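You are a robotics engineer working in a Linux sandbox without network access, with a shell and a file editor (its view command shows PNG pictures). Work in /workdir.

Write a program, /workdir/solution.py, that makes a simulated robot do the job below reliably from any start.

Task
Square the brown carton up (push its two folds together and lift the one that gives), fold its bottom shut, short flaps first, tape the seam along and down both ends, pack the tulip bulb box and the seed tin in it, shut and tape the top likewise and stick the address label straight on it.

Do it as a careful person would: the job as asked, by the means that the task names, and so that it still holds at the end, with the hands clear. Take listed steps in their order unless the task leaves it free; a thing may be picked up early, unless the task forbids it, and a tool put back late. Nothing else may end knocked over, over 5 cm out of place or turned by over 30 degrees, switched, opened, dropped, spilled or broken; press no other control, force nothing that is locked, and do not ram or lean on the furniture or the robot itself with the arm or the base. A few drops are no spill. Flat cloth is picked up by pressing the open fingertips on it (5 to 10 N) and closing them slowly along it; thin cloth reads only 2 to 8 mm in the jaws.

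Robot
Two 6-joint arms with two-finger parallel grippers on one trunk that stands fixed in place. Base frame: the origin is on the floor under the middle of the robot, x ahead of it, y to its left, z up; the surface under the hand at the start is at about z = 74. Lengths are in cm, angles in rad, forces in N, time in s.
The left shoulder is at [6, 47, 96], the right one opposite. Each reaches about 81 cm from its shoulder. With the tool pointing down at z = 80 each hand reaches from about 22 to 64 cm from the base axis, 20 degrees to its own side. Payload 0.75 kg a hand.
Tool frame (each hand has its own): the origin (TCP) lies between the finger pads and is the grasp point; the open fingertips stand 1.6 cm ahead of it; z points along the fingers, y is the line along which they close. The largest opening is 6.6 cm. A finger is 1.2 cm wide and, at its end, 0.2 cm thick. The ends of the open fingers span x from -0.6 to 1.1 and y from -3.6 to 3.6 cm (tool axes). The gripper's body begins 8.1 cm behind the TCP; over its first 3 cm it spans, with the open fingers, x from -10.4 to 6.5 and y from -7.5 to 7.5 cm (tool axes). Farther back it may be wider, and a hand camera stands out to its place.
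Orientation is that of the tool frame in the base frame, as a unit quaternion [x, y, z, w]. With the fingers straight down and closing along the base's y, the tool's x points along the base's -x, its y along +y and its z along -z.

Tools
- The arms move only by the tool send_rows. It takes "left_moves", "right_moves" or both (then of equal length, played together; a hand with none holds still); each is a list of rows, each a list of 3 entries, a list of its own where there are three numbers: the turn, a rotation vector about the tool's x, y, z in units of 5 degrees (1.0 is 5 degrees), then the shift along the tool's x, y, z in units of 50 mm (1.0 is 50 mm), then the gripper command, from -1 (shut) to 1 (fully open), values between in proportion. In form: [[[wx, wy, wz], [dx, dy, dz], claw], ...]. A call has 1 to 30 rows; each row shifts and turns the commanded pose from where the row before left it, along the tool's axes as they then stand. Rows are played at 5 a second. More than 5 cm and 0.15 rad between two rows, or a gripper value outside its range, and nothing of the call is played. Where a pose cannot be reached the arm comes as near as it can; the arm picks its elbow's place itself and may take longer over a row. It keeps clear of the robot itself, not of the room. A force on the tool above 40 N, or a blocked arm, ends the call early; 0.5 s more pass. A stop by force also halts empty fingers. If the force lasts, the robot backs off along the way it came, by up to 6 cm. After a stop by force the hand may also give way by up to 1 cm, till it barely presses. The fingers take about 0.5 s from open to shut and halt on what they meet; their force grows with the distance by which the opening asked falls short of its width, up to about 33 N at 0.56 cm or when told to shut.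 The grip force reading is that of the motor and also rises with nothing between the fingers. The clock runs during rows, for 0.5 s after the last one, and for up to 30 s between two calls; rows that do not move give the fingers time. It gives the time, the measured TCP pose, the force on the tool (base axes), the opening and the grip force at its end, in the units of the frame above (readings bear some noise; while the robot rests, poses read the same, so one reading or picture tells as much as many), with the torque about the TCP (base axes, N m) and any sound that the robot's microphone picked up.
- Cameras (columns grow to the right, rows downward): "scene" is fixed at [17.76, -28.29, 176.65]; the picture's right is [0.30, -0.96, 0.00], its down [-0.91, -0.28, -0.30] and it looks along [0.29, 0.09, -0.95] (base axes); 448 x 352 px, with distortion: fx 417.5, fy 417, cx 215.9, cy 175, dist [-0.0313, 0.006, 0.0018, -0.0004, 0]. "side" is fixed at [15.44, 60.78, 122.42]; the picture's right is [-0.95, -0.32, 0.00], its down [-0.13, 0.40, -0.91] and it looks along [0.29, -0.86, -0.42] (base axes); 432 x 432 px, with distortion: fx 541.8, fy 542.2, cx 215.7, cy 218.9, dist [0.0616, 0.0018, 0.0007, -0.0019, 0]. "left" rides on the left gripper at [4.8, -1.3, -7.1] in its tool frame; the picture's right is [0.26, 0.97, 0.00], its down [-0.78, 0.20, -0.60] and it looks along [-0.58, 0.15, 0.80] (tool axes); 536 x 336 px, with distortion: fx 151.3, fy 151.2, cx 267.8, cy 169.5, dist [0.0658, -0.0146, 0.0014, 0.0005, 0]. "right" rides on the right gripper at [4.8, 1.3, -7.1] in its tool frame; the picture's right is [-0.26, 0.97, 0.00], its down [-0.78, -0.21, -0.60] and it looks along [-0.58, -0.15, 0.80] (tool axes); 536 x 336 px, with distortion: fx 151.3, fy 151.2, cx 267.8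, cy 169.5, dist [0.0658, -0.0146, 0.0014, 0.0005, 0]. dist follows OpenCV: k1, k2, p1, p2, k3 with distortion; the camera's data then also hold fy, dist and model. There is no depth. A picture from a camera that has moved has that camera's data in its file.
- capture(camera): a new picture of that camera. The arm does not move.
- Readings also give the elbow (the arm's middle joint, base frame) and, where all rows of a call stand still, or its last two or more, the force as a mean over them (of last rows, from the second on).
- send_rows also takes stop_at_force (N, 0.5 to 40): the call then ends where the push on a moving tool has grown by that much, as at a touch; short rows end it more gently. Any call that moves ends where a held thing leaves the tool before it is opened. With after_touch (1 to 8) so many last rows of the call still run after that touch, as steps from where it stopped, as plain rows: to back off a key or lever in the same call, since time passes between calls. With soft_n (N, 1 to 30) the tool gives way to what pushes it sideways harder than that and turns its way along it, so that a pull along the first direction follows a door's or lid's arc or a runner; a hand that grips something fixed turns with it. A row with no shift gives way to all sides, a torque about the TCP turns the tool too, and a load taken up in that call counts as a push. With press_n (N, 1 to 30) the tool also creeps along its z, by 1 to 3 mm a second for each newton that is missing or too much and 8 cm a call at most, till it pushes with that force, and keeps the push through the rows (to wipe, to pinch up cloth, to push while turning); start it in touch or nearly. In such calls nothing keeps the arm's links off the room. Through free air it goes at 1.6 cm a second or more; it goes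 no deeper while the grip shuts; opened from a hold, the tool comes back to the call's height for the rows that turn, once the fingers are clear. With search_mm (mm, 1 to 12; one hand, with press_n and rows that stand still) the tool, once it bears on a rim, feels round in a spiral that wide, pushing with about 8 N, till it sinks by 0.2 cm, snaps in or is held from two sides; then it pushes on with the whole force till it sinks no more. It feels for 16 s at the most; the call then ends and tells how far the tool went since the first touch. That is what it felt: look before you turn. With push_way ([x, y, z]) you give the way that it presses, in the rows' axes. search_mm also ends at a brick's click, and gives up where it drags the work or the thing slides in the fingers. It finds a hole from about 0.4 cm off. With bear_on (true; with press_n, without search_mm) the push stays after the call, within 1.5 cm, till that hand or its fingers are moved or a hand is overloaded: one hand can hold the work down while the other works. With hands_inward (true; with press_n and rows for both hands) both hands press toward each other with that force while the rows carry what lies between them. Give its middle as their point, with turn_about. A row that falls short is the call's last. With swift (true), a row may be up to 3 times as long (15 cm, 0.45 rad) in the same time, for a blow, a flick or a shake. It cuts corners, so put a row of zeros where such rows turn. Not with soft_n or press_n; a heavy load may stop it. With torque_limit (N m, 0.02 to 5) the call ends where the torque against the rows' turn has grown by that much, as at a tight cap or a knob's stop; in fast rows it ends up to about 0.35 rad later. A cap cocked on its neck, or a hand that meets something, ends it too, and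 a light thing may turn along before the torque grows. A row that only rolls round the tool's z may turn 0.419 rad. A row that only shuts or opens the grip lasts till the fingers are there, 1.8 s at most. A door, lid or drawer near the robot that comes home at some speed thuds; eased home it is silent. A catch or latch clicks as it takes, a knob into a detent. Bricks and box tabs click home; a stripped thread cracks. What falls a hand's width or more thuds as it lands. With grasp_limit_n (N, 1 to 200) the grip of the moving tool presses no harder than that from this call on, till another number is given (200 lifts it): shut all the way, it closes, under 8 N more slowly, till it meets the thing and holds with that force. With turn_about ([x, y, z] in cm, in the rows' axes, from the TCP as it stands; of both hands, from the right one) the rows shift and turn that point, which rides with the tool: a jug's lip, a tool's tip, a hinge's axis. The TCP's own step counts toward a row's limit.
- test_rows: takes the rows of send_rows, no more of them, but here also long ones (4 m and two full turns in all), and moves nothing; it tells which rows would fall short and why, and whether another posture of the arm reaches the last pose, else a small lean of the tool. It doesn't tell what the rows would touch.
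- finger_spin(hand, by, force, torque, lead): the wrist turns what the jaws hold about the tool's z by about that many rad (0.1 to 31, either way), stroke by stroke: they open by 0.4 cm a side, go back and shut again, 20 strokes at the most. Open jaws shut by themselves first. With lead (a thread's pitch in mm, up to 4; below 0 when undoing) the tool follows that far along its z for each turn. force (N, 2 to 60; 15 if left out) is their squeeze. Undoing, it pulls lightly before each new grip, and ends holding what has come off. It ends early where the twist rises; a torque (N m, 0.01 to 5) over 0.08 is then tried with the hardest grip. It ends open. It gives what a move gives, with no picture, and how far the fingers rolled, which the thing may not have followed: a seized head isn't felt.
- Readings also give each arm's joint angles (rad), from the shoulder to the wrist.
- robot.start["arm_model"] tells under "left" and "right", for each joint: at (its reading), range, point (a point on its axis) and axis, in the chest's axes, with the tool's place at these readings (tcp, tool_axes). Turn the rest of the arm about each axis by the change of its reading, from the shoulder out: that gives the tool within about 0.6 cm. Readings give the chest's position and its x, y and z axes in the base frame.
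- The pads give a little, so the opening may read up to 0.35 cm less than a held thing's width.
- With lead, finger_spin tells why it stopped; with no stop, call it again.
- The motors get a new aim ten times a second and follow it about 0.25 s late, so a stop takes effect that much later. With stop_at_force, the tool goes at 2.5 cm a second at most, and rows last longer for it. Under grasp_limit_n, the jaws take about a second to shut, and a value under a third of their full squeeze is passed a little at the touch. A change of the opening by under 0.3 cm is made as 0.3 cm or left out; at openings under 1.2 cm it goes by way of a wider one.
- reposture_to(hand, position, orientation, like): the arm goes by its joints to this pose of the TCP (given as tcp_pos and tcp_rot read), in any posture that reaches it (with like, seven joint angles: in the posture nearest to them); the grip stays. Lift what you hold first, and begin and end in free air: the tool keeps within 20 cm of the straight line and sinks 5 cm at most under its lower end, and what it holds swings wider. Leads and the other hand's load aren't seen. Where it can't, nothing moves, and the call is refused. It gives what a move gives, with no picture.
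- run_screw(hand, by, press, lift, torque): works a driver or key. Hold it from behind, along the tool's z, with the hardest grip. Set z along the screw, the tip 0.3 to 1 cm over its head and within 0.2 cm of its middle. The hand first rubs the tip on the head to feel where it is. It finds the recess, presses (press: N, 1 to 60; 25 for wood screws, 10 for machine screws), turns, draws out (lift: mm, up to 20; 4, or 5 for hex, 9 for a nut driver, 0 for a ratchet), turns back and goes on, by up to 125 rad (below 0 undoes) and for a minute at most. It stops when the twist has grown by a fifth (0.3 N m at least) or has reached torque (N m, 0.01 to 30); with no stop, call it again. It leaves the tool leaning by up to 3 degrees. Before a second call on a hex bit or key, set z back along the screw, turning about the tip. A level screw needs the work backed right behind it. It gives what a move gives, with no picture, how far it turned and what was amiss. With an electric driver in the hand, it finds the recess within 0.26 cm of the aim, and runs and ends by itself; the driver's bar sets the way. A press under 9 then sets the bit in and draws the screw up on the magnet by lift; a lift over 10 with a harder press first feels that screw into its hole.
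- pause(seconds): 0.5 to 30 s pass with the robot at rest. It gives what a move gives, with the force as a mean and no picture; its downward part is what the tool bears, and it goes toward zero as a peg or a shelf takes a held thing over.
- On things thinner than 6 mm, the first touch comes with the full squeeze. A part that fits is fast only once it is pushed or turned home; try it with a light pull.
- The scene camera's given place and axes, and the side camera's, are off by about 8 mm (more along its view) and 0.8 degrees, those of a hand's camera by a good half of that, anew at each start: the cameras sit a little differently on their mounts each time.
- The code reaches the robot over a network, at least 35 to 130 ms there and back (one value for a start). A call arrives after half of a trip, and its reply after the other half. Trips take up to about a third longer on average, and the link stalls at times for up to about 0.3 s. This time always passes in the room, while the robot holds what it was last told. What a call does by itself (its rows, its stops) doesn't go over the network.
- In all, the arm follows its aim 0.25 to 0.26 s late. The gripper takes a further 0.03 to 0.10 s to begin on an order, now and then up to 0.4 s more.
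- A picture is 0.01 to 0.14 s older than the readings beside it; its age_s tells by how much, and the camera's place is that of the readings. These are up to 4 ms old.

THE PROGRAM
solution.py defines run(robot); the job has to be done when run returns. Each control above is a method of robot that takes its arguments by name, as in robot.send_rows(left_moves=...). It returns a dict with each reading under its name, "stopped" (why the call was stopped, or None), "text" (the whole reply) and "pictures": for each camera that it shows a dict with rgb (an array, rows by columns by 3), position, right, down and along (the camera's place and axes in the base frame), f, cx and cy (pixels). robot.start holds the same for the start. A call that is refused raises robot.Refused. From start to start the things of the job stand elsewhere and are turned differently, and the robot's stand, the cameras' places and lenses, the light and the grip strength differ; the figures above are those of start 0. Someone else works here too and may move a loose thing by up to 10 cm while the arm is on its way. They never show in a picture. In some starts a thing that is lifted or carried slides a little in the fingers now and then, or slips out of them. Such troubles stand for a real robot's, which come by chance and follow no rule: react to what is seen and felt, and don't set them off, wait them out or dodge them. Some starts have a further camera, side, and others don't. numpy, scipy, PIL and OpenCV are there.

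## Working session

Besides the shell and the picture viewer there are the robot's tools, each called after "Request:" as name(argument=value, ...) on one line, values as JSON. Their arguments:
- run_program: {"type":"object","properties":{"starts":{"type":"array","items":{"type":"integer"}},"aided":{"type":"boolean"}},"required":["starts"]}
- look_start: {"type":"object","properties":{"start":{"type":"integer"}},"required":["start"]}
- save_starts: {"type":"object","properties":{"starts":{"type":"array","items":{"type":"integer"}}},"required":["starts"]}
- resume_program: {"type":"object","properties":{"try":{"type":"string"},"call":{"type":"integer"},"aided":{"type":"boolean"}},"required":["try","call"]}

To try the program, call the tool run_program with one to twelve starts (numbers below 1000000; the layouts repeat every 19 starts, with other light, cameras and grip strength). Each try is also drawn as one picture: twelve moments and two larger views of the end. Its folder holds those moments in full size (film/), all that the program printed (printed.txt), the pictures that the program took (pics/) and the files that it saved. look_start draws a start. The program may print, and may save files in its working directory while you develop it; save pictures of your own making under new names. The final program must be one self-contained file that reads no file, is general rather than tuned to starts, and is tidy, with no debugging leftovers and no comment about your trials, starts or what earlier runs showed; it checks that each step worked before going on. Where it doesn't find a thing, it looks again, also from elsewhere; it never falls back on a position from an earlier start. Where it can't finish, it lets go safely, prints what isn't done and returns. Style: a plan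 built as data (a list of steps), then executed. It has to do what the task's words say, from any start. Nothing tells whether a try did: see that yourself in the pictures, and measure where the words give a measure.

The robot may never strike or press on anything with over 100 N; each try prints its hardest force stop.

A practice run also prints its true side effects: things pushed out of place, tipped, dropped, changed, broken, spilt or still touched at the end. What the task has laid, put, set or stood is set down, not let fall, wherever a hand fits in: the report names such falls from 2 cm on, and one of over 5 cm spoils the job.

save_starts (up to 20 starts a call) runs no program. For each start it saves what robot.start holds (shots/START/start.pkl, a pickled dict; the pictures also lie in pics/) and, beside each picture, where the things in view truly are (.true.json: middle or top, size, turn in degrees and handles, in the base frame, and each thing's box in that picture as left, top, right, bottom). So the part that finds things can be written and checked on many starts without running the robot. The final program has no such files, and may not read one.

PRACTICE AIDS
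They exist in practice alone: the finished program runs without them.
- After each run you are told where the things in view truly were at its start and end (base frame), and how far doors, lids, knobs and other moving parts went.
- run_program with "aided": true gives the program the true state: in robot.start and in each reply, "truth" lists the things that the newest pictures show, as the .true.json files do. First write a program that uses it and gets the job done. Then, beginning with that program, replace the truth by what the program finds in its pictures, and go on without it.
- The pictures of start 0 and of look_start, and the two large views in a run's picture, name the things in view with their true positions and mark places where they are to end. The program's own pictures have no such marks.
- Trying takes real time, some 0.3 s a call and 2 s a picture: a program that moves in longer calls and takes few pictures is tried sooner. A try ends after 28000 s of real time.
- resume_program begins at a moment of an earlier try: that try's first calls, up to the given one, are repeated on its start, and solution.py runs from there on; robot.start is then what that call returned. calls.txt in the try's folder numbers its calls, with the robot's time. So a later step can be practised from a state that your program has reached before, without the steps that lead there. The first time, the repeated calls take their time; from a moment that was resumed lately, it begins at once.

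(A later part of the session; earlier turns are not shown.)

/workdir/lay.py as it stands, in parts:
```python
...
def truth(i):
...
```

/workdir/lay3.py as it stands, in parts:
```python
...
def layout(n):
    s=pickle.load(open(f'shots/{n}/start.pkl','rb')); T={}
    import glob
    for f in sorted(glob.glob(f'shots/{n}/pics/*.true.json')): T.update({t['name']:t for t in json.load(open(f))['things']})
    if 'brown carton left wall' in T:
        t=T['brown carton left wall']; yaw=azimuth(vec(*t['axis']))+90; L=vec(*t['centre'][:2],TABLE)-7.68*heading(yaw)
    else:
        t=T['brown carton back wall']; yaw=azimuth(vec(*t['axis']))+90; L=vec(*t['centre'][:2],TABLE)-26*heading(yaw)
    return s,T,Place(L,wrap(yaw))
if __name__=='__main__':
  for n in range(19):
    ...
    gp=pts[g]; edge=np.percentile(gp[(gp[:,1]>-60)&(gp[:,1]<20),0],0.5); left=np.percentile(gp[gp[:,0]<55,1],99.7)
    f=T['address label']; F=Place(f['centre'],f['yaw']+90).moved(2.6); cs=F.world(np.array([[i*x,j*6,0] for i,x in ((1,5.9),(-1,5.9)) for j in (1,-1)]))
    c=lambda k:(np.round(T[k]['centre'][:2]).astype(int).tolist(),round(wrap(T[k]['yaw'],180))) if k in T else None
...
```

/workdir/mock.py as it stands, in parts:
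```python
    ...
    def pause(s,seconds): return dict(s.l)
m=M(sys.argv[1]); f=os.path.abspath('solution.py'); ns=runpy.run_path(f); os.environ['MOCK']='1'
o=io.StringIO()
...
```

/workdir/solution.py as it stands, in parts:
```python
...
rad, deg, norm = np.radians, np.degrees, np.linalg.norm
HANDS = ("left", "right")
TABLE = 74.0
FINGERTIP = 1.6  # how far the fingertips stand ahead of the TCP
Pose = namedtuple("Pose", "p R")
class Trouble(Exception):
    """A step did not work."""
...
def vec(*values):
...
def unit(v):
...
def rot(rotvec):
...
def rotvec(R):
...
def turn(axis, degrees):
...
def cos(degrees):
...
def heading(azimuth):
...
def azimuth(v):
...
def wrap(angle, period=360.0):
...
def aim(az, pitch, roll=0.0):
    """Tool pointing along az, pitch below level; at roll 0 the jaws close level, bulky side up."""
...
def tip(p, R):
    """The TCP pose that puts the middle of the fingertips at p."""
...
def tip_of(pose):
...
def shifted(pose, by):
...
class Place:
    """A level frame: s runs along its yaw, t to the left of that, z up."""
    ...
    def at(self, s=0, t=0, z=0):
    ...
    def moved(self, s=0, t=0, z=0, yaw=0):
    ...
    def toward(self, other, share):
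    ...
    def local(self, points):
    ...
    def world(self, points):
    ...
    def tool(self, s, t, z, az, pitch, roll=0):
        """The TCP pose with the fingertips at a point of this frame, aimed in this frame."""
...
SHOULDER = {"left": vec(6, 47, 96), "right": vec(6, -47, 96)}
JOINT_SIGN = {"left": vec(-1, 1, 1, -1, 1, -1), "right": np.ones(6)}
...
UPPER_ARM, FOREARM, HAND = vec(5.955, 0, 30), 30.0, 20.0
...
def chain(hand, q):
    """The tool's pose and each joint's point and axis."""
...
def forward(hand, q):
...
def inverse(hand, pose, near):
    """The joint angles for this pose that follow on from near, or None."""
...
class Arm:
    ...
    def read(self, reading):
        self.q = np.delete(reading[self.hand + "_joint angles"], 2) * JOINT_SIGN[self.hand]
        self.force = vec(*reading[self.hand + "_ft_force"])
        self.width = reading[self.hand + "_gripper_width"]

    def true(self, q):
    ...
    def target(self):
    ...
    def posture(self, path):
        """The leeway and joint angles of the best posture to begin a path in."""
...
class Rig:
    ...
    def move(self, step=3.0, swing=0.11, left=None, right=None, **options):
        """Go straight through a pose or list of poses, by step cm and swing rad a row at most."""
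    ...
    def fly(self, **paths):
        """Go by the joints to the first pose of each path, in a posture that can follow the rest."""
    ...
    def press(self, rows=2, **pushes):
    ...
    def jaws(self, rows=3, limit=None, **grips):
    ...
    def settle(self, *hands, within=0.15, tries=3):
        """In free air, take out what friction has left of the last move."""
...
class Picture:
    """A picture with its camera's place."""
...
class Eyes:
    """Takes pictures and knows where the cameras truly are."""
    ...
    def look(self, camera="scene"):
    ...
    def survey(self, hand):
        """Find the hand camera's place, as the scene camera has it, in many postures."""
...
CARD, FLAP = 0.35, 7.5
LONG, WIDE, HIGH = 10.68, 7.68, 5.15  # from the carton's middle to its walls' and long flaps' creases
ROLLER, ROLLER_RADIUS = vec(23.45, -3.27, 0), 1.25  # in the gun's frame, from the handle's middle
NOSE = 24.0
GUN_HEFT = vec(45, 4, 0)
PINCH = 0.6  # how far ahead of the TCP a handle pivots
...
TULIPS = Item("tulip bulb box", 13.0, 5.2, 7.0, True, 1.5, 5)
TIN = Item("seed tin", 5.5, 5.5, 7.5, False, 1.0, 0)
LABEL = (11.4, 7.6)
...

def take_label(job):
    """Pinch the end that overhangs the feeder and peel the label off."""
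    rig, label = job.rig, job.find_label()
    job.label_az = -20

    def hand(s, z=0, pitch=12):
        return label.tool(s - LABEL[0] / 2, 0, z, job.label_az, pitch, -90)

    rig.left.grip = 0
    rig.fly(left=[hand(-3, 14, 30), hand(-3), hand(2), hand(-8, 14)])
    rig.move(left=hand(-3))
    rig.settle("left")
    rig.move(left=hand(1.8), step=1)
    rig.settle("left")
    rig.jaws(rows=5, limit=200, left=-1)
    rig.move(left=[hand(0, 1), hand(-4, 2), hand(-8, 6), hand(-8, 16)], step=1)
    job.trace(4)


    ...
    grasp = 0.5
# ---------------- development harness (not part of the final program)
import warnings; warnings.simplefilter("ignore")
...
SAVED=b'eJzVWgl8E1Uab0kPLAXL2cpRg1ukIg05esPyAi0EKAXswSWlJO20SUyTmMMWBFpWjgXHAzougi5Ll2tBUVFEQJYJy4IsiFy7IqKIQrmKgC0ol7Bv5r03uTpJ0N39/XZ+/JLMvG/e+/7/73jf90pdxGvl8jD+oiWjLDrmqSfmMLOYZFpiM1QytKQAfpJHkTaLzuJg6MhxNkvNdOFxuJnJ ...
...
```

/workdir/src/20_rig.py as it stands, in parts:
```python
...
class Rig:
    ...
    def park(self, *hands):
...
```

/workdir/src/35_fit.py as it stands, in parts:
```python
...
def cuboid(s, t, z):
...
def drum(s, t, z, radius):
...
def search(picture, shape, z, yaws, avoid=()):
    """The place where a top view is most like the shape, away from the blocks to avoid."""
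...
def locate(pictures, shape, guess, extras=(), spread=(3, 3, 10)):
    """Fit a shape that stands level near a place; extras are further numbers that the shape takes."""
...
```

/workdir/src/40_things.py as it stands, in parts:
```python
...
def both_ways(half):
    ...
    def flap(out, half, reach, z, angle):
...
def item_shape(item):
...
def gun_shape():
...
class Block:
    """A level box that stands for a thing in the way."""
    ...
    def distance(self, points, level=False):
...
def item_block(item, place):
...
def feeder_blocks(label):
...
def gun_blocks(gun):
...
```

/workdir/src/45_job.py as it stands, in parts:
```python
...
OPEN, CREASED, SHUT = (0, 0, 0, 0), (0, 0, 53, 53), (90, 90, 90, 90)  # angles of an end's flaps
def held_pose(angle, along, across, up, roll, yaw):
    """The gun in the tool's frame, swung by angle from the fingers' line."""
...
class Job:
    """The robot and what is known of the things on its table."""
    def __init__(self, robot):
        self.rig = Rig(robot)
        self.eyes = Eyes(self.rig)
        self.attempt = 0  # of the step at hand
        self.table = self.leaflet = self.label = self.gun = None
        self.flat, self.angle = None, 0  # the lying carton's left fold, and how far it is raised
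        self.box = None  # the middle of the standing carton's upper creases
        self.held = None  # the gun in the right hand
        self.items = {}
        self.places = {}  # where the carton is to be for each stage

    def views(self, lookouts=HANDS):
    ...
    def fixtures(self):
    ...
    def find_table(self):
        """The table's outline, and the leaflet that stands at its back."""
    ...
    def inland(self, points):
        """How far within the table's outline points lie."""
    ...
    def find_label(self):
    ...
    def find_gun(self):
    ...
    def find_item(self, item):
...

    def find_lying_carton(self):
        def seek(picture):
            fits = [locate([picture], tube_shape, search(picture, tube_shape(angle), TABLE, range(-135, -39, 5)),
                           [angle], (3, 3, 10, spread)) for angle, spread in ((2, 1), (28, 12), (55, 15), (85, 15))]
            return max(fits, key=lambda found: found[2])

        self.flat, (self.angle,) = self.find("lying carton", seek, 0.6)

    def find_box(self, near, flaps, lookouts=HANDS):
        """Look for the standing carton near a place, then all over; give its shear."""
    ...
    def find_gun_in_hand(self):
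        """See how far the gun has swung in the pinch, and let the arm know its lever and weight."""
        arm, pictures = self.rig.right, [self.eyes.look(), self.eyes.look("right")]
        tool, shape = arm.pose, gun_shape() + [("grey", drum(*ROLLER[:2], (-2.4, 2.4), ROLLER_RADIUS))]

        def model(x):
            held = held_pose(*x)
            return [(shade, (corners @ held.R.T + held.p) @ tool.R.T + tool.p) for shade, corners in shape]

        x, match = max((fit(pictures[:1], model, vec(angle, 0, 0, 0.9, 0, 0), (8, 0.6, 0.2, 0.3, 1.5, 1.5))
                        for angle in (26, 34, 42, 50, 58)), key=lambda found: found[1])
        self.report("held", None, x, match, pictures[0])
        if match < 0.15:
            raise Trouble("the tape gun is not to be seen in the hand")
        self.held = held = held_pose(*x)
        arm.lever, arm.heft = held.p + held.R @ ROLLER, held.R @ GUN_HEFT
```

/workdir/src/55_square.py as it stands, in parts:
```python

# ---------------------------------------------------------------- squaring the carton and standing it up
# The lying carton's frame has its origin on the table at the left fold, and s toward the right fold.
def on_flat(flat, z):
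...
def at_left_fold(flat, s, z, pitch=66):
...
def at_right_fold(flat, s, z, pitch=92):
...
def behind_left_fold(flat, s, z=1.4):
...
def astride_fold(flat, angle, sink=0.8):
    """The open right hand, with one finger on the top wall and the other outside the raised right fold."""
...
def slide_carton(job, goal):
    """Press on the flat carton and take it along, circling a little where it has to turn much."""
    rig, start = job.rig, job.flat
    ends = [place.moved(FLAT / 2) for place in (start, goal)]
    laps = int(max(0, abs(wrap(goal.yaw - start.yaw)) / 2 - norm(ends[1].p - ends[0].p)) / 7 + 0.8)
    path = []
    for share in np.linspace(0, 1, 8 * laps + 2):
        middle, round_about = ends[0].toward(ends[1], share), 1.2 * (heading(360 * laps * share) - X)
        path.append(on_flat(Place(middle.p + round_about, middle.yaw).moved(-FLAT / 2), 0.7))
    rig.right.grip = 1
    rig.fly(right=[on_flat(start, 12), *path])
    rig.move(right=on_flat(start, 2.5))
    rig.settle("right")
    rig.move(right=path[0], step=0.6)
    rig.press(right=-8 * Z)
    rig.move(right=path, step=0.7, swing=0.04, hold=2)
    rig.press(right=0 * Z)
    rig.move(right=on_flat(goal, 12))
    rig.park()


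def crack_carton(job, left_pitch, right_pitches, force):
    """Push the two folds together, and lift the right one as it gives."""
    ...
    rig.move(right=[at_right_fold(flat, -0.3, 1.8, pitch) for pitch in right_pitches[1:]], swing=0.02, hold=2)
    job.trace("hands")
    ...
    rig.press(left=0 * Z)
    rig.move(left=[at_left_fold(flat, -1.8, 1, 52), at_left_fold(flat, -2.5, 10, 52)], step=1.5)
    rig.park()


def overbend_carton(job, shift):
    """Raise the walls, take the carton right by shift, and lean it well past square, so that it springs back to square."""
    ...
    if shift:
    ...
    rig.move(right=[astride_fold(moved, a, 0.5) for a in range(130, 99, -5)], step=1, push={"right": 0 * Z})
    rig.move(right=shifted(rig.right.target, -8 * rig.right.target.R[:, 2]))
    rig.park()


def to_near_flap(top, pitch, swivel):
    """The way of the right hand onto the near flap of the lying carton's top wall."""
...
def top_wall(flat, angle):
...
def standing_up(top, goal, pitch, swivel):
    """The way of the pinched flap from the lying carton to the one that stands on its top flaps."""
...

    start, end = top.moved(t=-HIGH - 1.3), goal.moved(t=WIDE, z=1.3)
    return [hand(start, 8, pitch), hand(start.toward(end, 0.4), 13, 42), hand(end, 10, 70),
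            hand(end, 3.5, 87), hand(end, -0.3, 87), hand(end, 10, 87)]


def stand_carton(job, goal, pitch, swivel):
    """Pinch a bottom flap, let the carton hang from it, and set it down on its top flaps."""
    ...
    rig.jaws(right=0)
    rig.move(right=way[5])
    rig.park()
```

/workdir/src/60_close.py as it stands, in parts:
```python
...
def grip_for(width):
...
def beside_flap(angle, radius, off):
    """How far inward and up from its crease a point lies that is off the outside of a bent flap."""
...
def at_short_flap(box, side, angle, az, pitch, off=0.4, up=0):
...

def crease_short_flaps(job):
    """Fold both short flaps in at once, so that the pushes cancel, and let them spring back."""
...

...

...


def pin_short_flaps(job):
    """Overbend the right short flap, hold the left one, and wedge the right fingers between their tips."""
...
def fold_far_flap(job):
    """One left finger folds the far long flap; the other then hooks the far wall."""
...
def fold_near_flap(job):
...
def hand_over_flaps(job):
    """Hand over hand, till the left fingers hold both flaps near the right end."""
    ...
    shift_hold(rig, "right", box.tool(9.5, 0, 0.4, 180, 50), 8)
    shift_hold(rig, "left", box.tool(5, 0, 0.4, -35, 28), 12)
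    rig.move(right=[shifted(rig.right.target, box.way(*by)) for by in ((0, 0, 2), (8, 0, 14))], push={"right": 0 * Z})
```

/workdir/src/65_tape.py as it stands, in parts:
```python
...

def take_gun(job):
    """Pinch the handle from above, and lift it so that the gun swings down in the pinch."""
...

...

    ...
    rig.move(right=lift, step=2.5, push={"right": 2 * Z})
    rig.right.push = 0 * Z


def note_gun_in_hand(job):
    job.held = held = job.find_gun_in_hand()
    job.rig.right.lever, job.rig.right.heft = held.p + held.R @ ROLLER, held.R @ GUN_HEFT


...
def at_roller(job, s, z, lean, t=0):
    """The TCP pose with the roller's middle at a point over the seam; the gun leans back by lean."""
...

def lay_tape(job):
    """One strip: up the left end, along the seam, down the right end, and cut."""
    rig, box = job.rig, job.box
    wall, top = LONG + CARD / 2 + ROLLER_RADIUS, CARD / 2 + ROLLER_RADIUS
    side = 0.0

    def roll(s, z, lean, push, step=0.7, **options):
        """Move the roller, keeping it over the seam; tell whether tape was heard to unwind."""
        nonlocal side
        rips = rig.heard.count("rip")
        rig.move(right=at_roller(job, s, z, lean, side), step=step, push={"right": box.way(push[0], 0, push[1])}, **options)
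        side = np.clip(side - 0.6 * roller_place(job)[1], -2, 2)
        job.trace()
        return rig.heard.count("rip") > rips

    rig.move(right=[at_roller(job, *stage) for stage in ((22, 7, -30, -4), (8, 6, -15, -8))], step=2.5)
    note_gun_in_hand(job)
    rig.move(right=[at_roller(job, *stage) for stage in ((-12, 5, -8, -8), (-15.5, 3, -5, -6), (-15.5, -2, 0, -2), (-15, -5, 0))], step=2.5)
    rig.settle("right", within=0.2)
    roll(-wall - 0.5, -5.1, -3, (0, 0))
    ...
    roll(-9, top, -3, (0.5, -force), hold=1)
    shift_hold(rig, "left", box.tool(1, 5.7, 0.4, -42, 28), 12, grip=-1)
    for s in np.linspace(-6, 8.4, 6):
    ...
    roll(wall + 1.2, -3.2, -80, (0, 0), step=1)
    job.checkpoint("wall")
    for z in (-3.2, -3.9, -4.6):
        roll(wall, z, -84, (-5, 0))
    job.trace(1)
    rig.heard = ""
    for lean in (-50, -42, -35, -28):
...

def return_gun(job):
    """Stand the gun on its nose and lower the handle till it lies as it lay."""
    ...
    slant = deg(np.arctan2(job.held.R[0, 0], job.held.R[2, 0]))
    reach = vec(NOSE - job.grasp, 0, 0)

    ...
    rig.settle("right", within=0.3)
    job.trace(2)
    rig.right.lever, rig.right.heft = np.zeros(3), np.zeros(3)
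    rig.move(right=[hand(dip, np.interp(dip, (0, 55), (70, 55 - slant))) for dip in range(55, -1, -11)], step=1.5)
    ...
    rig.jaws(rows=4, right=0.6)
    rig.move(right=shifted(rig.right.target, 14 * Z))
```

View /workdir/v/a.png

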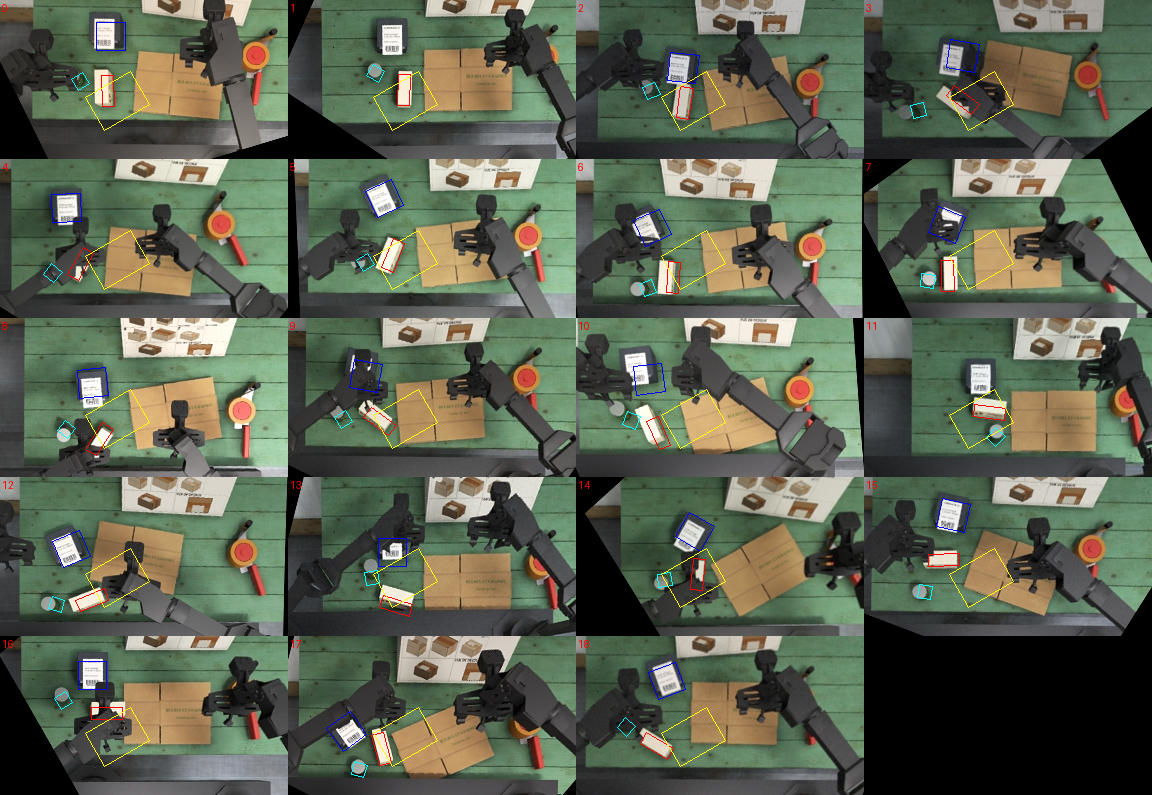

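```bash
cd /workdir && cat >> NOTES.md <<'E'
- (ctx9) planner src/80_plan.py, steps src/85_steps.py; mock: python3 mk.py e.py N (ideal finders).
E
python3 - <<'E'
import re
def sub(f,a,b,n=1):
    s=open(f).read(); assert a in s,(f,a); open(f,'w').write(s.replace(a,b) if n==0 else s.replace(a,b,n))
f='src/55_square.py'
sub(f,'''    rig.move(right=on_flat(goal, 12))
    rig.park()''','''    rig.move(right=on_flat(goal, 12))
    rig.park()
    job.flat = goal''')
sub(f,'''    rig.move(left=[at_left_fold(flat, -1.8, 1, 52), at_left_fold(flat, -2.5, 10, 52)], step=1.5)
    rig.park()''','''    rig.move(left=[at_left_fold(flat, -1.8, 1, 52), at_left_fold(flat, -2.5, 10, 52)], step=1.5)
    rig.park()
    job.angle = 25''')
sub(f,'''-8 * rig.right.target.R[:, 2]))
    rig.park()''','''-8 * rig.right.target.R[:, 2]))
    rig.park()
    job.flat, job.angle = moved, 85''')
sub(f,'''    return [hand(start, 8, pitch), hand(start.toward(end, 0.4), 13, 42), hand(end, 10, 70),
''','''    return [hand(start, 11, pitch), hand(start.toward(end, 0.4), 16, 42), hand(end, 12, 82),
''')
sub(f,'''    rig.move(right=way[5])
    rig.park()''','''    rig.move(right=way[5])
    rig.park()
    job.box = goal''')
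f='src/60_close.py'
sub(f,'''def crease_short_flaps(job):''','''def at_far_flap(box, angle, off=0.5, back=0):
    inward, z = beside_flap(angle, np.interp(angle, (30, 90), (6.2, 5.5)), off)
    pose = box.tool(-5.2 - back, WIDE - inward, z, -27, 26, -13)
    return shifted(pose, 3.4 * pose.R[:, 1])


def across_seam(box):
    return box.tool(5, 0, 0.4, -35, 28)


def beside_seam(box):
    return box.tool(1, 5.7, 0.4, -42, 28)


def crease_short_flaps(job):''')
sub(f,'''    rig, box = job.rig, job.box

    def left(angle, off=0.5, back=0):
        inward, z = beside_flap(angle, np.interp(angle, (30, 90), (6.2, 5.5)), off)
        pose = box.tool(-5.2 - back, WIDE - inward, z, -27, 26, -13)
        return shifted(pose, 3.4 * pose.R[:, 1])

    rig.move(left=[left(0, 2.5, 12), left(0, 2.5, 3), left(0, 2)], grip={"left": 1})
    rig.settle("left")
    rig.move(left=left(0))
    for angle in (20, 45, 70, 90):
        rig.move(left=left(angle), step=0.7,''','''    rig, box = job.rig, job.box
    rig.move(left=[at_far_flap(box, 0, off, back) for off, back in ((2.5, 12), (2.5, 3), (2, 0))], grip={"left": 1})
    rig.settle("left")
    rig.move(left=at_far_flap(box, 0))
    for angle in (20, 45, 70, 90):
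        rig.move(left=at_far_flap(box, angle), step=0.7,''')
sub(f,'box.tool(5, 0, 0.4, -35, 28), 12)','across_seam(box), 12)')
f='src/65_tape.py'
sub(f,'box.tool(1, 5.7, 0.4, -42, 28), 12','beside_seam(box), 12')
sub(f,'''    rig.right.push = 0 * Z


def note_gun_in_hand(job):
    job.held = held = job.find_gun_in_hand()
    job.rig.right.lever, job.rig.right.heft = held.p + held.R @ ROLLER, held.R @ GUN_HEFT
''','''    rig.right.push = 0 * Z
    job.hold_gun(held_pose(42, 0, 0, 0.9, 0, 0))
    rig.move(right=[at_roller(job, 26, 10, -30, -4), at_roller(job, 20, 10, -55, -2)], step=2.5, hold=2)
    job.find_gun_in_hand()
''')
sub(f,'''    rig.move(right=[at_roller(job, *stage) for stage in ((22, 7, -30, -4), (8, 6, -15, -8))], step=2.5)
    note_gun_in_hand(job)
    rig.move(right=[at_roller(job, *stage) for stage in ((-12, 5, -8, -8), (-15.5, 3, -5, -6), (-15.5, -2, 0, -2), (-15, -5, 0))], step=2.5)
''','''    rig.move(step=2.5, right=[at_roller(job, *stage) for stage in (
        (20, 7, -30, -5), (8, 6, -15, -8), (-12, 5, -8, -8), (-15.5, 3, -5, -6), (-15.5, -2, 0, -2), (-15, -5, 0))])
''')
sub(f,'job.trace()','job.trace("roller")'); sub(f,'    job.checkpoint("wall")\n',''); sub(f,'    job.trace(1)\n',''); sub(f,'job.trace(2)','job.trace("gun")',0)
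sub(f,'reach = vec(NOSE - job.grasp, 0, 0)','reach = (NOSE - job.held.R[:, 0] @ (PINCH * Z - job.held.p)) * X')
sub(f,'''    rig.move(right=shifted(rig.right.target, 14 * Z))
''','''    job.held = None
    rig.move(right=shifted(rig.right.target, 14 * Z))
    rig.park()
''')
sub(f,'rig.right.lever, rig.right.heft = np.zeros(3), np.zeros(3)','rig.right.lever = rig.right.heft = np.zeros(3)')
f='src/45_job.py'
sub(f,'''        self.held = held = held_pose(*x)
        arm.lever, arm.heft = held.p + held.R @ ROLLER, held.R @ GUN_HEFT''','''        self.hold_gun(held_pose(*x))

    def hold_gun(self, held):
        self.held = held
        self.rig.right.lever, self.rig.right.heft = held.p + held.R @ ROLLER, held.R @ GUN_HEFT''')
sub(f,'"""See how far the gun has swung in the pinch, and let the arm know its lever and weight."""','"""See how far the gun has swung in the pinch."""')
sub(f,'''        self.places = {}  # where the carton is to be for each stage''','''        self.places = {}  # where the carton is to be for each stage
        self.label_az = 0  # the fingers' direction across the label''')
E
cat > src/70_pack.py <<'E'


# ---------------------------------------------------------------- turning over

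def at_ends(axis, angle, off=0):
    """Both hands at the end walls, on the axis that the carton has been turned about by angle."""
    return {hand: tip(axis.at(side * (LONG + CARD / 2 + off)),
                      turn(axis.way(1), angle + lead) @ aim(axis.yaw + 90 + 90 * side, pitch * cos(angle + lead), 180))
            for hand, side, pitch, lead in (("left", -1, 15, np.copysign(15, angle)), ("right", 1, 20, 0))}


def turn_over(job):
    """Squeeze the end walls between the open fingertips, level with the centre of mass, and roll both hands."""
    rig, goal = job.rig, job.places["upright"]
    start, end = job.box.moved(z=-HIGH - 1.3), goal.moved(z=-HIGH + 1.3)
    high = [Place((*place.p[:2], 98), place.yaw) for place in (start, end)]
    turning = [(high[0].toward(high[1], angle / 180), angle, 0) for angle in range(0, 181, 20)]
    stages = [(start.moved(z=14), 0, 4), (start, 0, 2), (start, 0, 0), *turning,
              (end.moved(z=1.5), 180, 0), (end, 180, 0), (end, 180, 3), (end.moved(z=18), 180, 5)]

    def hands(way, part=slice(None)):
        return {hand: [at_ends(axis, way * angle, off)[hand] for axis, angle, off in stages[part]] for hand in HANDS}

    way = max((1.0, -1.0), key=lambda w: min(rig.arms[hand].posture(path)[0] for hand, path in hands(w).items()))

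    def go(first, last, squeeze=8, lift=0.5, **options):
        axis = stages[first][0]
        rig.move(**hands(way, slice(first, last)), **options,
                 push={"left": axis.way(squeeze, 0, lift), "right": axis.way(-squeeze, 0, lift)})

    rig.left.grip = rig.right.grip = 1
    rig.fly(**hands(way))
    go(1, 2, 0, 0)
    rig.settle(*HANDS)
    go(2, 3, 0, 0, step=0.6)
    rig.press(rows=4, left=start.way(8), right=start.way(-8))
    go(3, 4, step=2)
    job.trace("box")
    go(4, 7)
    go(7, 10)
    go(10, -3, step=2)
    job.trace("box")
    go(-3, -2, lift=0, step=0.5, hold=1)
    rig.press(rows=3, left=0 * Z, right=0 * Z)
    go(-2, None, 0, 0, step=2)
    rig.park()
    job.box = goal


# ---------------------------------------------------------------- carrying the tulip box and the tin

def best_way(arm, ways):
    """Of several paths, the first that keeps well off the joint limits, or else the best."""
    rated = []
    for way in ways:
        rated.append((arm.posture(way)[0], way))
        if rated[-1][0] > 0.12:
            break
    return max(rated, key=lambda r: r[0])[1]


def over_item(item, place, up=0, tilt=0, lean=0):
    """The TCP pose for an item's top; the fingers tilt away from the shoulder, and lean along the item."""
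    outward = heading(azimuth(place.p - SHOULDER["left"]))
    return Pose(place.at(z=item.height + up - 0.02 * abs(lean)),
                turn(np.cross(outward, Z), tilt) @ aim(place.yaw, 90 - lean))


def grasps(item, place):
    """The item's place, turned to each way in which the fingers can take it."""
    outward = azimuth(place.p - SHOULDER["left"])
    if item.oblong:
        return sorted((place, place.moved(yaw=180)), key=lambda turned: abs(wrap(turned.yaw - outward)))
    return [Place(place.p, outward + by) for by in (0, 45, -45, 90, -90, 135, -135)]


def carry(job, item, ways):
    """Take an item by its top along the best of ways(place): over it, at it, ..., just over its goal, at its goal."""
    rig, place = job.rig, job.items[item]
    path = best_way(rig.left, ways(place))
    rig.left.grip = 1
    rig.fly(left=path)
    rig.move(left=shifted(path[1], 4 * Z))
    rig.settle("left")
    job.confirm_item(item)
    rig.move(left=path[1], step=1)
    rig.jaws(rows=6, limit=15, left=-1)
    job.trace("item", item)
    if abs(rig.left.width - item.width) > 0.8:
        raise Trouble(f"the fingers missed the {item.name}")
    rig.move(left=path[2:-3], step=2.5, push={"left": item.weight * Z})
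    rig.settle("left", within=0.25)
    rig.move(left=path[-3:-1], step=1.5)
    rig.settle("left", within=0.25)
    rig.move(left=path[-1], step=0.7, hold=1)
    job.trace("item", item)
    rig.left.push, rig.left.trim = 0 * Z, np.zeros(6)
    rig.jaws(left=grip_for(item.width + 0.9))
    rig.move(left=path[:-5:-1][1:], step=2)
    rig.park()


def move_item(job, item, goal):
    """Stand an item elsewhere on the table."""
    def ways(place):
        for lean, start, turned in product((0, 12, 22, 32, 42), grasps(item, place), (0, 180)):
            if lean == 0 or abs(wrap(start.yaw - azimuth(place.p - SHOULDER["left"]))) < 90:
                end = Place(goal.p, start.yaw + wrap(goal.yaw - start.yaw, 180) * item.oblong + turned)
                yield [over_item(item, at, up, lean=lean) for at, up in (
                    (start, 8), (start, -0.2), (start, 9.5), (start.toward(end, 0.5), 10),
                    (end, 9.5), (end, 6), (end, 1.5), (end, -0.2))]

    carry(job, item, ways)
    job.items[item] = goal


def pack(job, item, spot, turns):
    """Stand an item in the carton, spot cm right of its middle."""
    box, floor = job.box, -2 * HIGH + 1.5 * CARD

    def ways(place):
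        for yaw, start in product(turns, grasps(item, place)):
            inside = [over_item(item, box.moved(s, 0, floor, yaw), up, tilt) for s, up, tilt in (
                (min(spot, -4.5), 19.5, 12), (min(spot, -3), 9, 7), (spot, 3.2, item.tilt), (spot, 0, item.tilt))]
            yield [over_item(item, start, up) for up in (8, -0.2, 19.5)] + inside

    carry(job, item, ways)
    job.items[item] = box.moved(spot, 0, floor, turns[0])
E
cat > src/75_label.py <<'E'


# ---------------------------------------------------------------- the label

PINCHED = 1.8 - LABEL[0] / 2  # where the label is held, from its middle


def at_label(label, az, back=0, z=0, pitch=12):
    pose = label.tool(PINCHED, 0, z, az, pitch, -90)
    return shifted(pose, -back * heading(label.yaw + az))


def take_label(job):
    """Pinch the end that overhangs the feeder and peel the label off."""
    rig, label = job.rig, job.label
    blocks = [*job.fixtures()[:2], Block(job.box, both_ways(LONG + 0.2), both_ways(WIDE + 0.2), (-2 * HIGH, 0.3))]

    def way(az):
        return [at_label(label, az, 4.5, 14, 30), at_label(label, az, 4.5), at_label(label, az),
                at_label(label, az, 1, 2), at_label(label, az, 2, 6), at_label(label, az, 3, 15, 15)]

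    def merit(az):
        clear = min(block.distance(hand_points(way(az)[1:3], 3.3)).min() for block in blocks)
        return min(clear, 2.5) + 10 * min(rig.left.posture(way(az))[0], 0.1) - abs(az + 20) / 60

    job.label_az = max(range(-65, 11, 5), key=merit)
    job.trace("az", job.label_az, merit(job.label_az))
    path = way(job.label_az)
    rig.left.grip = 0
    rig.fly(left=path)
    rig.move(left=path[1])
    rig.settle("left")
    rig.move(left=path[2], step=1)
    rig.settle("left")
    rig.jaws(rows=5, limit=200, left=-1)
    rig.move(left=path[3:], step=1)
    job.trace("label")


def stick_label(job):
    """Lay the label on the far half of the top; the right fingers dab it down before the left ones let go."""
    rig, box = job.rig, job.box
    goal = box.moved(t=3.4)

    def left(z, pitch=26, back=0):
        return at_label(goal, job.label_az, back, z, pitch)

    def right(s, z):
        return goal.tool(s, 0, z, 180, 65)

    def dab(s):
        rig.move(right=[shifted(rig.right.target, 1.2 * Z), right(s, 1.5)], push={"right": 0 * Z})
        rig.move(right=right(s, 0.4), step=0.6)
        rig.press(right=-6 * Z)

    rig.right.grip = grip_for(4.2)
    rig.fly(right=[right(14, 14), right(4.5, 0), right(-5, 0)])
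    rig.move(left=[left(12, 15), left(8, 15)])
    rig.settle("left")
    job.trace("label")
    rig.move(left=left(3, 20), step=1)
    rig.move(left=left(0.6), step=0.7)
    rig.settle("left")
    job.trace("label")
    rig.move(right=right(4.7, 3))
    rig.settle("right")
    for s in (4.7, 2.2, -0.3):
        dab(s)
    job.trace("label")
    rig.move(left=left(1.1), grip={"left": grip_for(1.2)}, hold=2)
    rig.move(left=left(1.1, back=3), step=0.5)
    job.trace("label")
    rig.move(left=[left(3, back=10), left(14, back=14)], step=2)
    for s in (-2.6, -4.9):
        dab(s)
    rig.move(right=[right(-4.9, 3), right(5, 14)], push={"right": 0 * Z})
    rig.park()
    job.trace("label")
E
cat > src/80_plan.py <<'E'


# ---------------------------------------------------------------- finding room for each stage

HAND_BODY = np.vstack([cuboid((-2, 2), np.linspace(-7.5, 7.5, 5), (-11.1, -8.1)),
                       cuboid((-10.4, -6), (-2.5, 2.5), (-13, -8.1)), cuboid(6.5, (-2, 2), (-10, -7.1)),
                       cuboid((-2, 3), (-3, 3), (-22, -18, -14))])


def hand_points(poses, width=6.6):
    fingers = [cuboid(both_ways(0.6 + 0.22 * back), both_ways(width / 2 + 0.2 + 0.2 * back), FINGERTIP - back)
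               for back in (0, 3, 6)]
    return np.vstack([np.vstack([HAND_BODY, *fingers]) @ pose.R.T + pose.p for pose in poses])


def sheet(s, t, z):
    """Points all over a level rectangle with these ends."""
    return cuboid(*[np.linspace(*ends, int((ends[1] - ends[0]) / 3.5) + 2) for ends in (s, t)], z)


def shortfall(*margins):
    return sum(min(margin, 0) ** 2 for margin in margins)


class Need:
    """What a stage needs, in the carton's frame: free room, table underfoot, and hands in reach."""

    def __init__(self, room, feet=None, width=6.6, **poses):
        self.room = np.vstack([room, *[hand_points(path, width) for path in poses.values()]])
        self.feet = feet
        self.wrists = {hand: vec(*[pose.p - HAND * pose.R[:, 2] for pose in path]) for hand, path in poses.items()}

    def strain(self, job, place):
        points = place.world(self.room)
        points = points[points[:, 2] < TABLE + 16]
        margins = [block.distance(points).min() - 1.5 for block in job.fixtures()] if len(points) else []
        for hand, wrists in self.wrists.items():
            reach = norm(place.world(wrists) - SHOULDER[hand], axis=1)
            margins += [58.5 - reach.max(), (reach.min() - 20) / 2]
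        if self.feet is not None:
            margins.append(job.inland(place.world(self.feet)).min() / 2)
        return shortfall(*margins)


def lying_needs():
    """For sliding the flat carton, for cracking it, for raising its walls, and for leaning them over."""
    across = both_ways(HIGH + FLAP - 1)
    feet, body = cuboid((0, 2 * LONG), both_ways(HIGH + 4), 0), sheet((1, FLAT - 1), across, 0.5)
    leaning = np.vstack([sheet((-z, 2 * LONG), both_ways(HIGH + FLAP + 0.5), z) for z in (0, 4, 7.5, 11)])
    return (Need(body),
            Need(body, feet, 0, left=[at_left_fold(ORIGIN, -1, 0, pitch) for pitch in (66, 52)],
                 right=[at_right_fold(ORIGIN, 1, z) for z in (0, 10)]),
            Need(body, left=[behind_left_fold(ORIGIN, s) for s in (-3, 0)],
                 right=[shifted(astride_fold(ORIGIN, 15, 0), 2.2 * X)]),
            Need(leaning, feet, left=[behind_left_fold(ORIGIN, s) for s in (-3, 0)], right=[astride_fold(ORIGIN, 135)]))


def pinch_needs(angle):
    """For each direction from which the right hand can pinch the near flap, the most level first."""
    top = top_wall(ORIGIN, angle)
    return {way: Need(top.p, right=to_near_flap(top, *way)[1:]) for way in product((13, 18, 23), (0, -15, -30))}


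def standing_need(level):
    low, turned = TABLE - level, 0 if level == ON_FLAPS else 180
    slack = 2 if level == ON_FLAPS else 0.7
    body = sheet(both_ways(LONG + slack), both_ways(WIDE + slack), (low + 2, low + 7))
    roller = sheet((-18, 16), (-6, 3), -6.5)
    ends = [at_ends(ORIGIN.moved(z=-HIGH - 1.3 * cos(turned)), way * turned, 3) for way in (1.0, -1.0)]
    left = [at_short_flap(ORIGIN, -1, 100, -25, 25), at_far_flap(ORIGIN, 90), across_seam(ORIGIN), beside_seam(ORIGIN)]
    return Need(np.vstack([body, roller]), cuboid(both_ways(LONG + 2 * slack - 4), both_ways(WIDE + 2 * slack - 4), 0),
                left=left + [end["left"] for end in ends], right=[end["right"] for end in ends])


def standing_place(job, level, distance):
    """A free place at about that distance from the left shoulder, with the seam pointing to it."""
    need, rated = standing_need(level), []
    for az, farther, yaw in product(range(-72, -51), (-3, -2, -1, 0, 1), range(-12, 13, 4)):
        place = Place((*(SHOULDER["left"] + (distance + farther) * heading(az))[:2], level), az + yaw)
        rated.append((need.strain(job, place) + ((az + 61) / 10) ** 2 + (farther / 2) ** 2 + (yaw / 10) ** 2, place))
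    return min(rated, key=lambda r: r[0])[1]


def best_shift(job, flat, leaning, pinches):
    """The strain and the shift of the best place, right of flat, to lean the walls over and pinch the flap."""
    return min((leaning.strain(job, flat.moved(shift)) + shift / 15
                + min(need.strain(job, flat.moved(shift)) + (pitch - 13) / 10 for (pitch, _), need in pinches.items()), shift)
               for shift in (0, 4, 8, 12))


def lying_place(job):
    """Where to square the carton: where it lies, unless there is too little room or reach there."""
    sliding, cracking, raising, leaning = lying_needs()
    start, pinches, rated = job.flat, pinch_needs(85), []
    places = [Place((x, y, TABLE), start.yaw + yaw) for x, y, yaw in
              product(range(26, 51, 2), range(-18, 7, 2), range(-24, 25, 6))]
    for place in [start, *places]:
        effort = norm(place.at(FLAT / 2) - start.at(FLAT / 2)) / 10 + abs(place.yaw - start.yaw) / 10 + (place is not start)
        rated.append((effort + cracking.strain(job, place) + raising.strain(job, place)
                      + shortfall((18 - abs(place.yaw + 88)) / 4), place))
    rated = [(cost + best_shift(job, place, leaning, pinches)[0]
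              + sum(sliding.strain(job, start.toward(place, share)) for share in (0.3, 0.6)), place)
             for cost, place in sorted(rated, key=lambda r: r[0])[:60]]
    return min(rated, key=lambda r: r[0])[1]


def working_room(job):
    """Points that the carton and the hands will sweep in the stages still to come before packing."""
    points = [job.places[stage].world(standing_need(level).room)
              for stage, level in (("on flaps", ON_FLAPS), ("upright", ON_BOTTOM))]
    sliding, cracking, raising, leaning = lying_needs()
    flat = job.places["flat"]
    shift = best_shift(job, flat, leaning, pinch_needs(85))[1]
    points += [job.flat.toward(flat, share).world(sliding.room) for share in (0, 0.5)]
    points += [flat.world(cracking.room), flat.world(raising.room), flat.moved(shift).world(leaning.room)]
    points = np.vstack(points)
    return points[points[:, 2] < TABLE + 11]


def item_strain(job, item, place, room, margin=0):
    """How badly an item at place is in the way, or out of easy reach."""
    reach = norm((place.p - SHOULDER["left"])[:2])
    return shortfall(item_block(item, place).distance(room).min() - 2 - margin, 55 - 2 * margin - reach, (reach - 24) / 2)


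def waiting_place(job, item, room):
    """A free place on the table where an item can wait."""
    start, rated = job.items[item], []
    blocks = job.fixtures() + [item_block(other, place) for other, place in job.items.items() if other != item]
    outline = sheet(both_ways(item.length / 2), both_ways(item.width / 2), 1)
    for x, y, yaw in product(range(20, 60, 2), range(0, 44, 2), range(-90, 90, 30) if item.oblong else [0]):
        place = Place((x, y, TABLE), start.yaw + yaw)
        points = place.world(outline)
        footing = job.inland(points).min() - 2.5
        if footing > -1.5:
            rated.append((item_strain(job, item, place, room, 1.5) + norm(place.p - start.p) / 20 + abs(yaw) / 120
                          + shortfall(2 * footing, *[block.distance(points, level=True).min() - 4 for block in blocks]), place))
    return min(rated, key=lambda r: r[0])[1]
E
cat > src/85_steps.py <<'E'


# ---------------------------------------------------------------- the steps and their checks

def expect(condition, complaint):
    if not condition:
        raise Trouble(complaint)


def calibrate(job):
    job.rig.park()
    views = job.eyes.survey("left") + job.eyes.survey("right")
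    expect(len(views) > 5, "the hand cameras did not make out the table")
    misfit = job.eyes.calibrate(views)
    job.trace("misfit", misfit)
    for hand in HANDS:
        expect(sum(view[0] == hand and m < 60 for view, m in zip(views, misfit)) > 3, f"the {hand} views disagree")


def take_stock(job):
    job.find_label()
    job.find_table()
    job.find_gun()
    job.find_lying_carton()
    for item in (TULIPS, TIN):
        job.find_item(item)
    job.places = {"flat": lying_place(job), "on flaps": standing_place(job, ON_FLAPS, 67.5),
                  "upright": standing_place(job, ON_BOTTOM, 60)}
    job.trace("places")


def clear_way(job, item):
    room = working_room(job)
    if item_strain(job, item, job.find_item(item), room) > 0.1:
        move_item(job, item, waiting_place(job, item, room))
        expect(item_strain(job, item, job.find_item(item), room) < 1, f"the {item.name} is still in the way")


def place_carton(job):
    def off():
        return max(norm(job.flat.at(s) - goal.at(s)) for s in (0, FLAT))

    goal = job.places["flat"]
    job.find_lying_carton()
    if off() > 1.5:
        slide_carton(job, goal)
        job.find_lying_carton()
        expect(off() < 1.5 + job.attempt, "the flat carton did not come along")


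def open_carton(job):
    job.find_lying_carton()
    if job.angle < 12:
        crack_carton(job, 66, (92, 88), 13 + 2 * job.attempt)
        job.find_lying_carton()
    expect(job.angle >= 12, "the fold did not give")


def square_carton(job):
    job.find_lying_carton()
    overbend_carton(job, best_shift(job, job.flat, lying_needs()[-1], pinch_needs(85))[1])
    job.find_lying_carton()
    expect(72 < job.angle < 105, "the carton is not square")


def raise_carton(job):
    job.find_lying_carton()
    goal, top = job.places["on flaps"], top_wall(job.flat, job.angle)

    def dislike(way):
        leeway = job.rig.right.posture(to_near_flap(top, *way) + standing_up(top, goal, *way))[0]
        return needs[way].strain(job, job.flat) + way[0] / 10 + abs(way[1]) / 50 + shortfall(20 * (leeway - 0.1))

    needs = pinch_needs(job.angle)
    job.trace("pinch", min(needs, key=dislike))
    stand_carton(job, goal, *min(needs, key=dislike))
    job.find_box(job.box, OPEN)


def fold_short_flaps(job):
    job.find_box(job.box, OPEN)
    crease_short_flaps(job)
    job.rig.park()
    job.find_box(job.box, CREASED)


def fold_long_flaps(job):
    pin_short_flaps(job)
    job.trace("box")
    fold_far_flap(job)
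    job.trace("box")
    fold_near_flap(job)
    job.trace("box")
    hand_over_flaps(job)
    job.rig.park("right")
    job.find_box(job.box, SHUT, lookouts=())


def tape_seam(job):
    take_gun(job)
    lay_tape(job)
    return_gun(job)
    job.find_box(job.box, SHUT)


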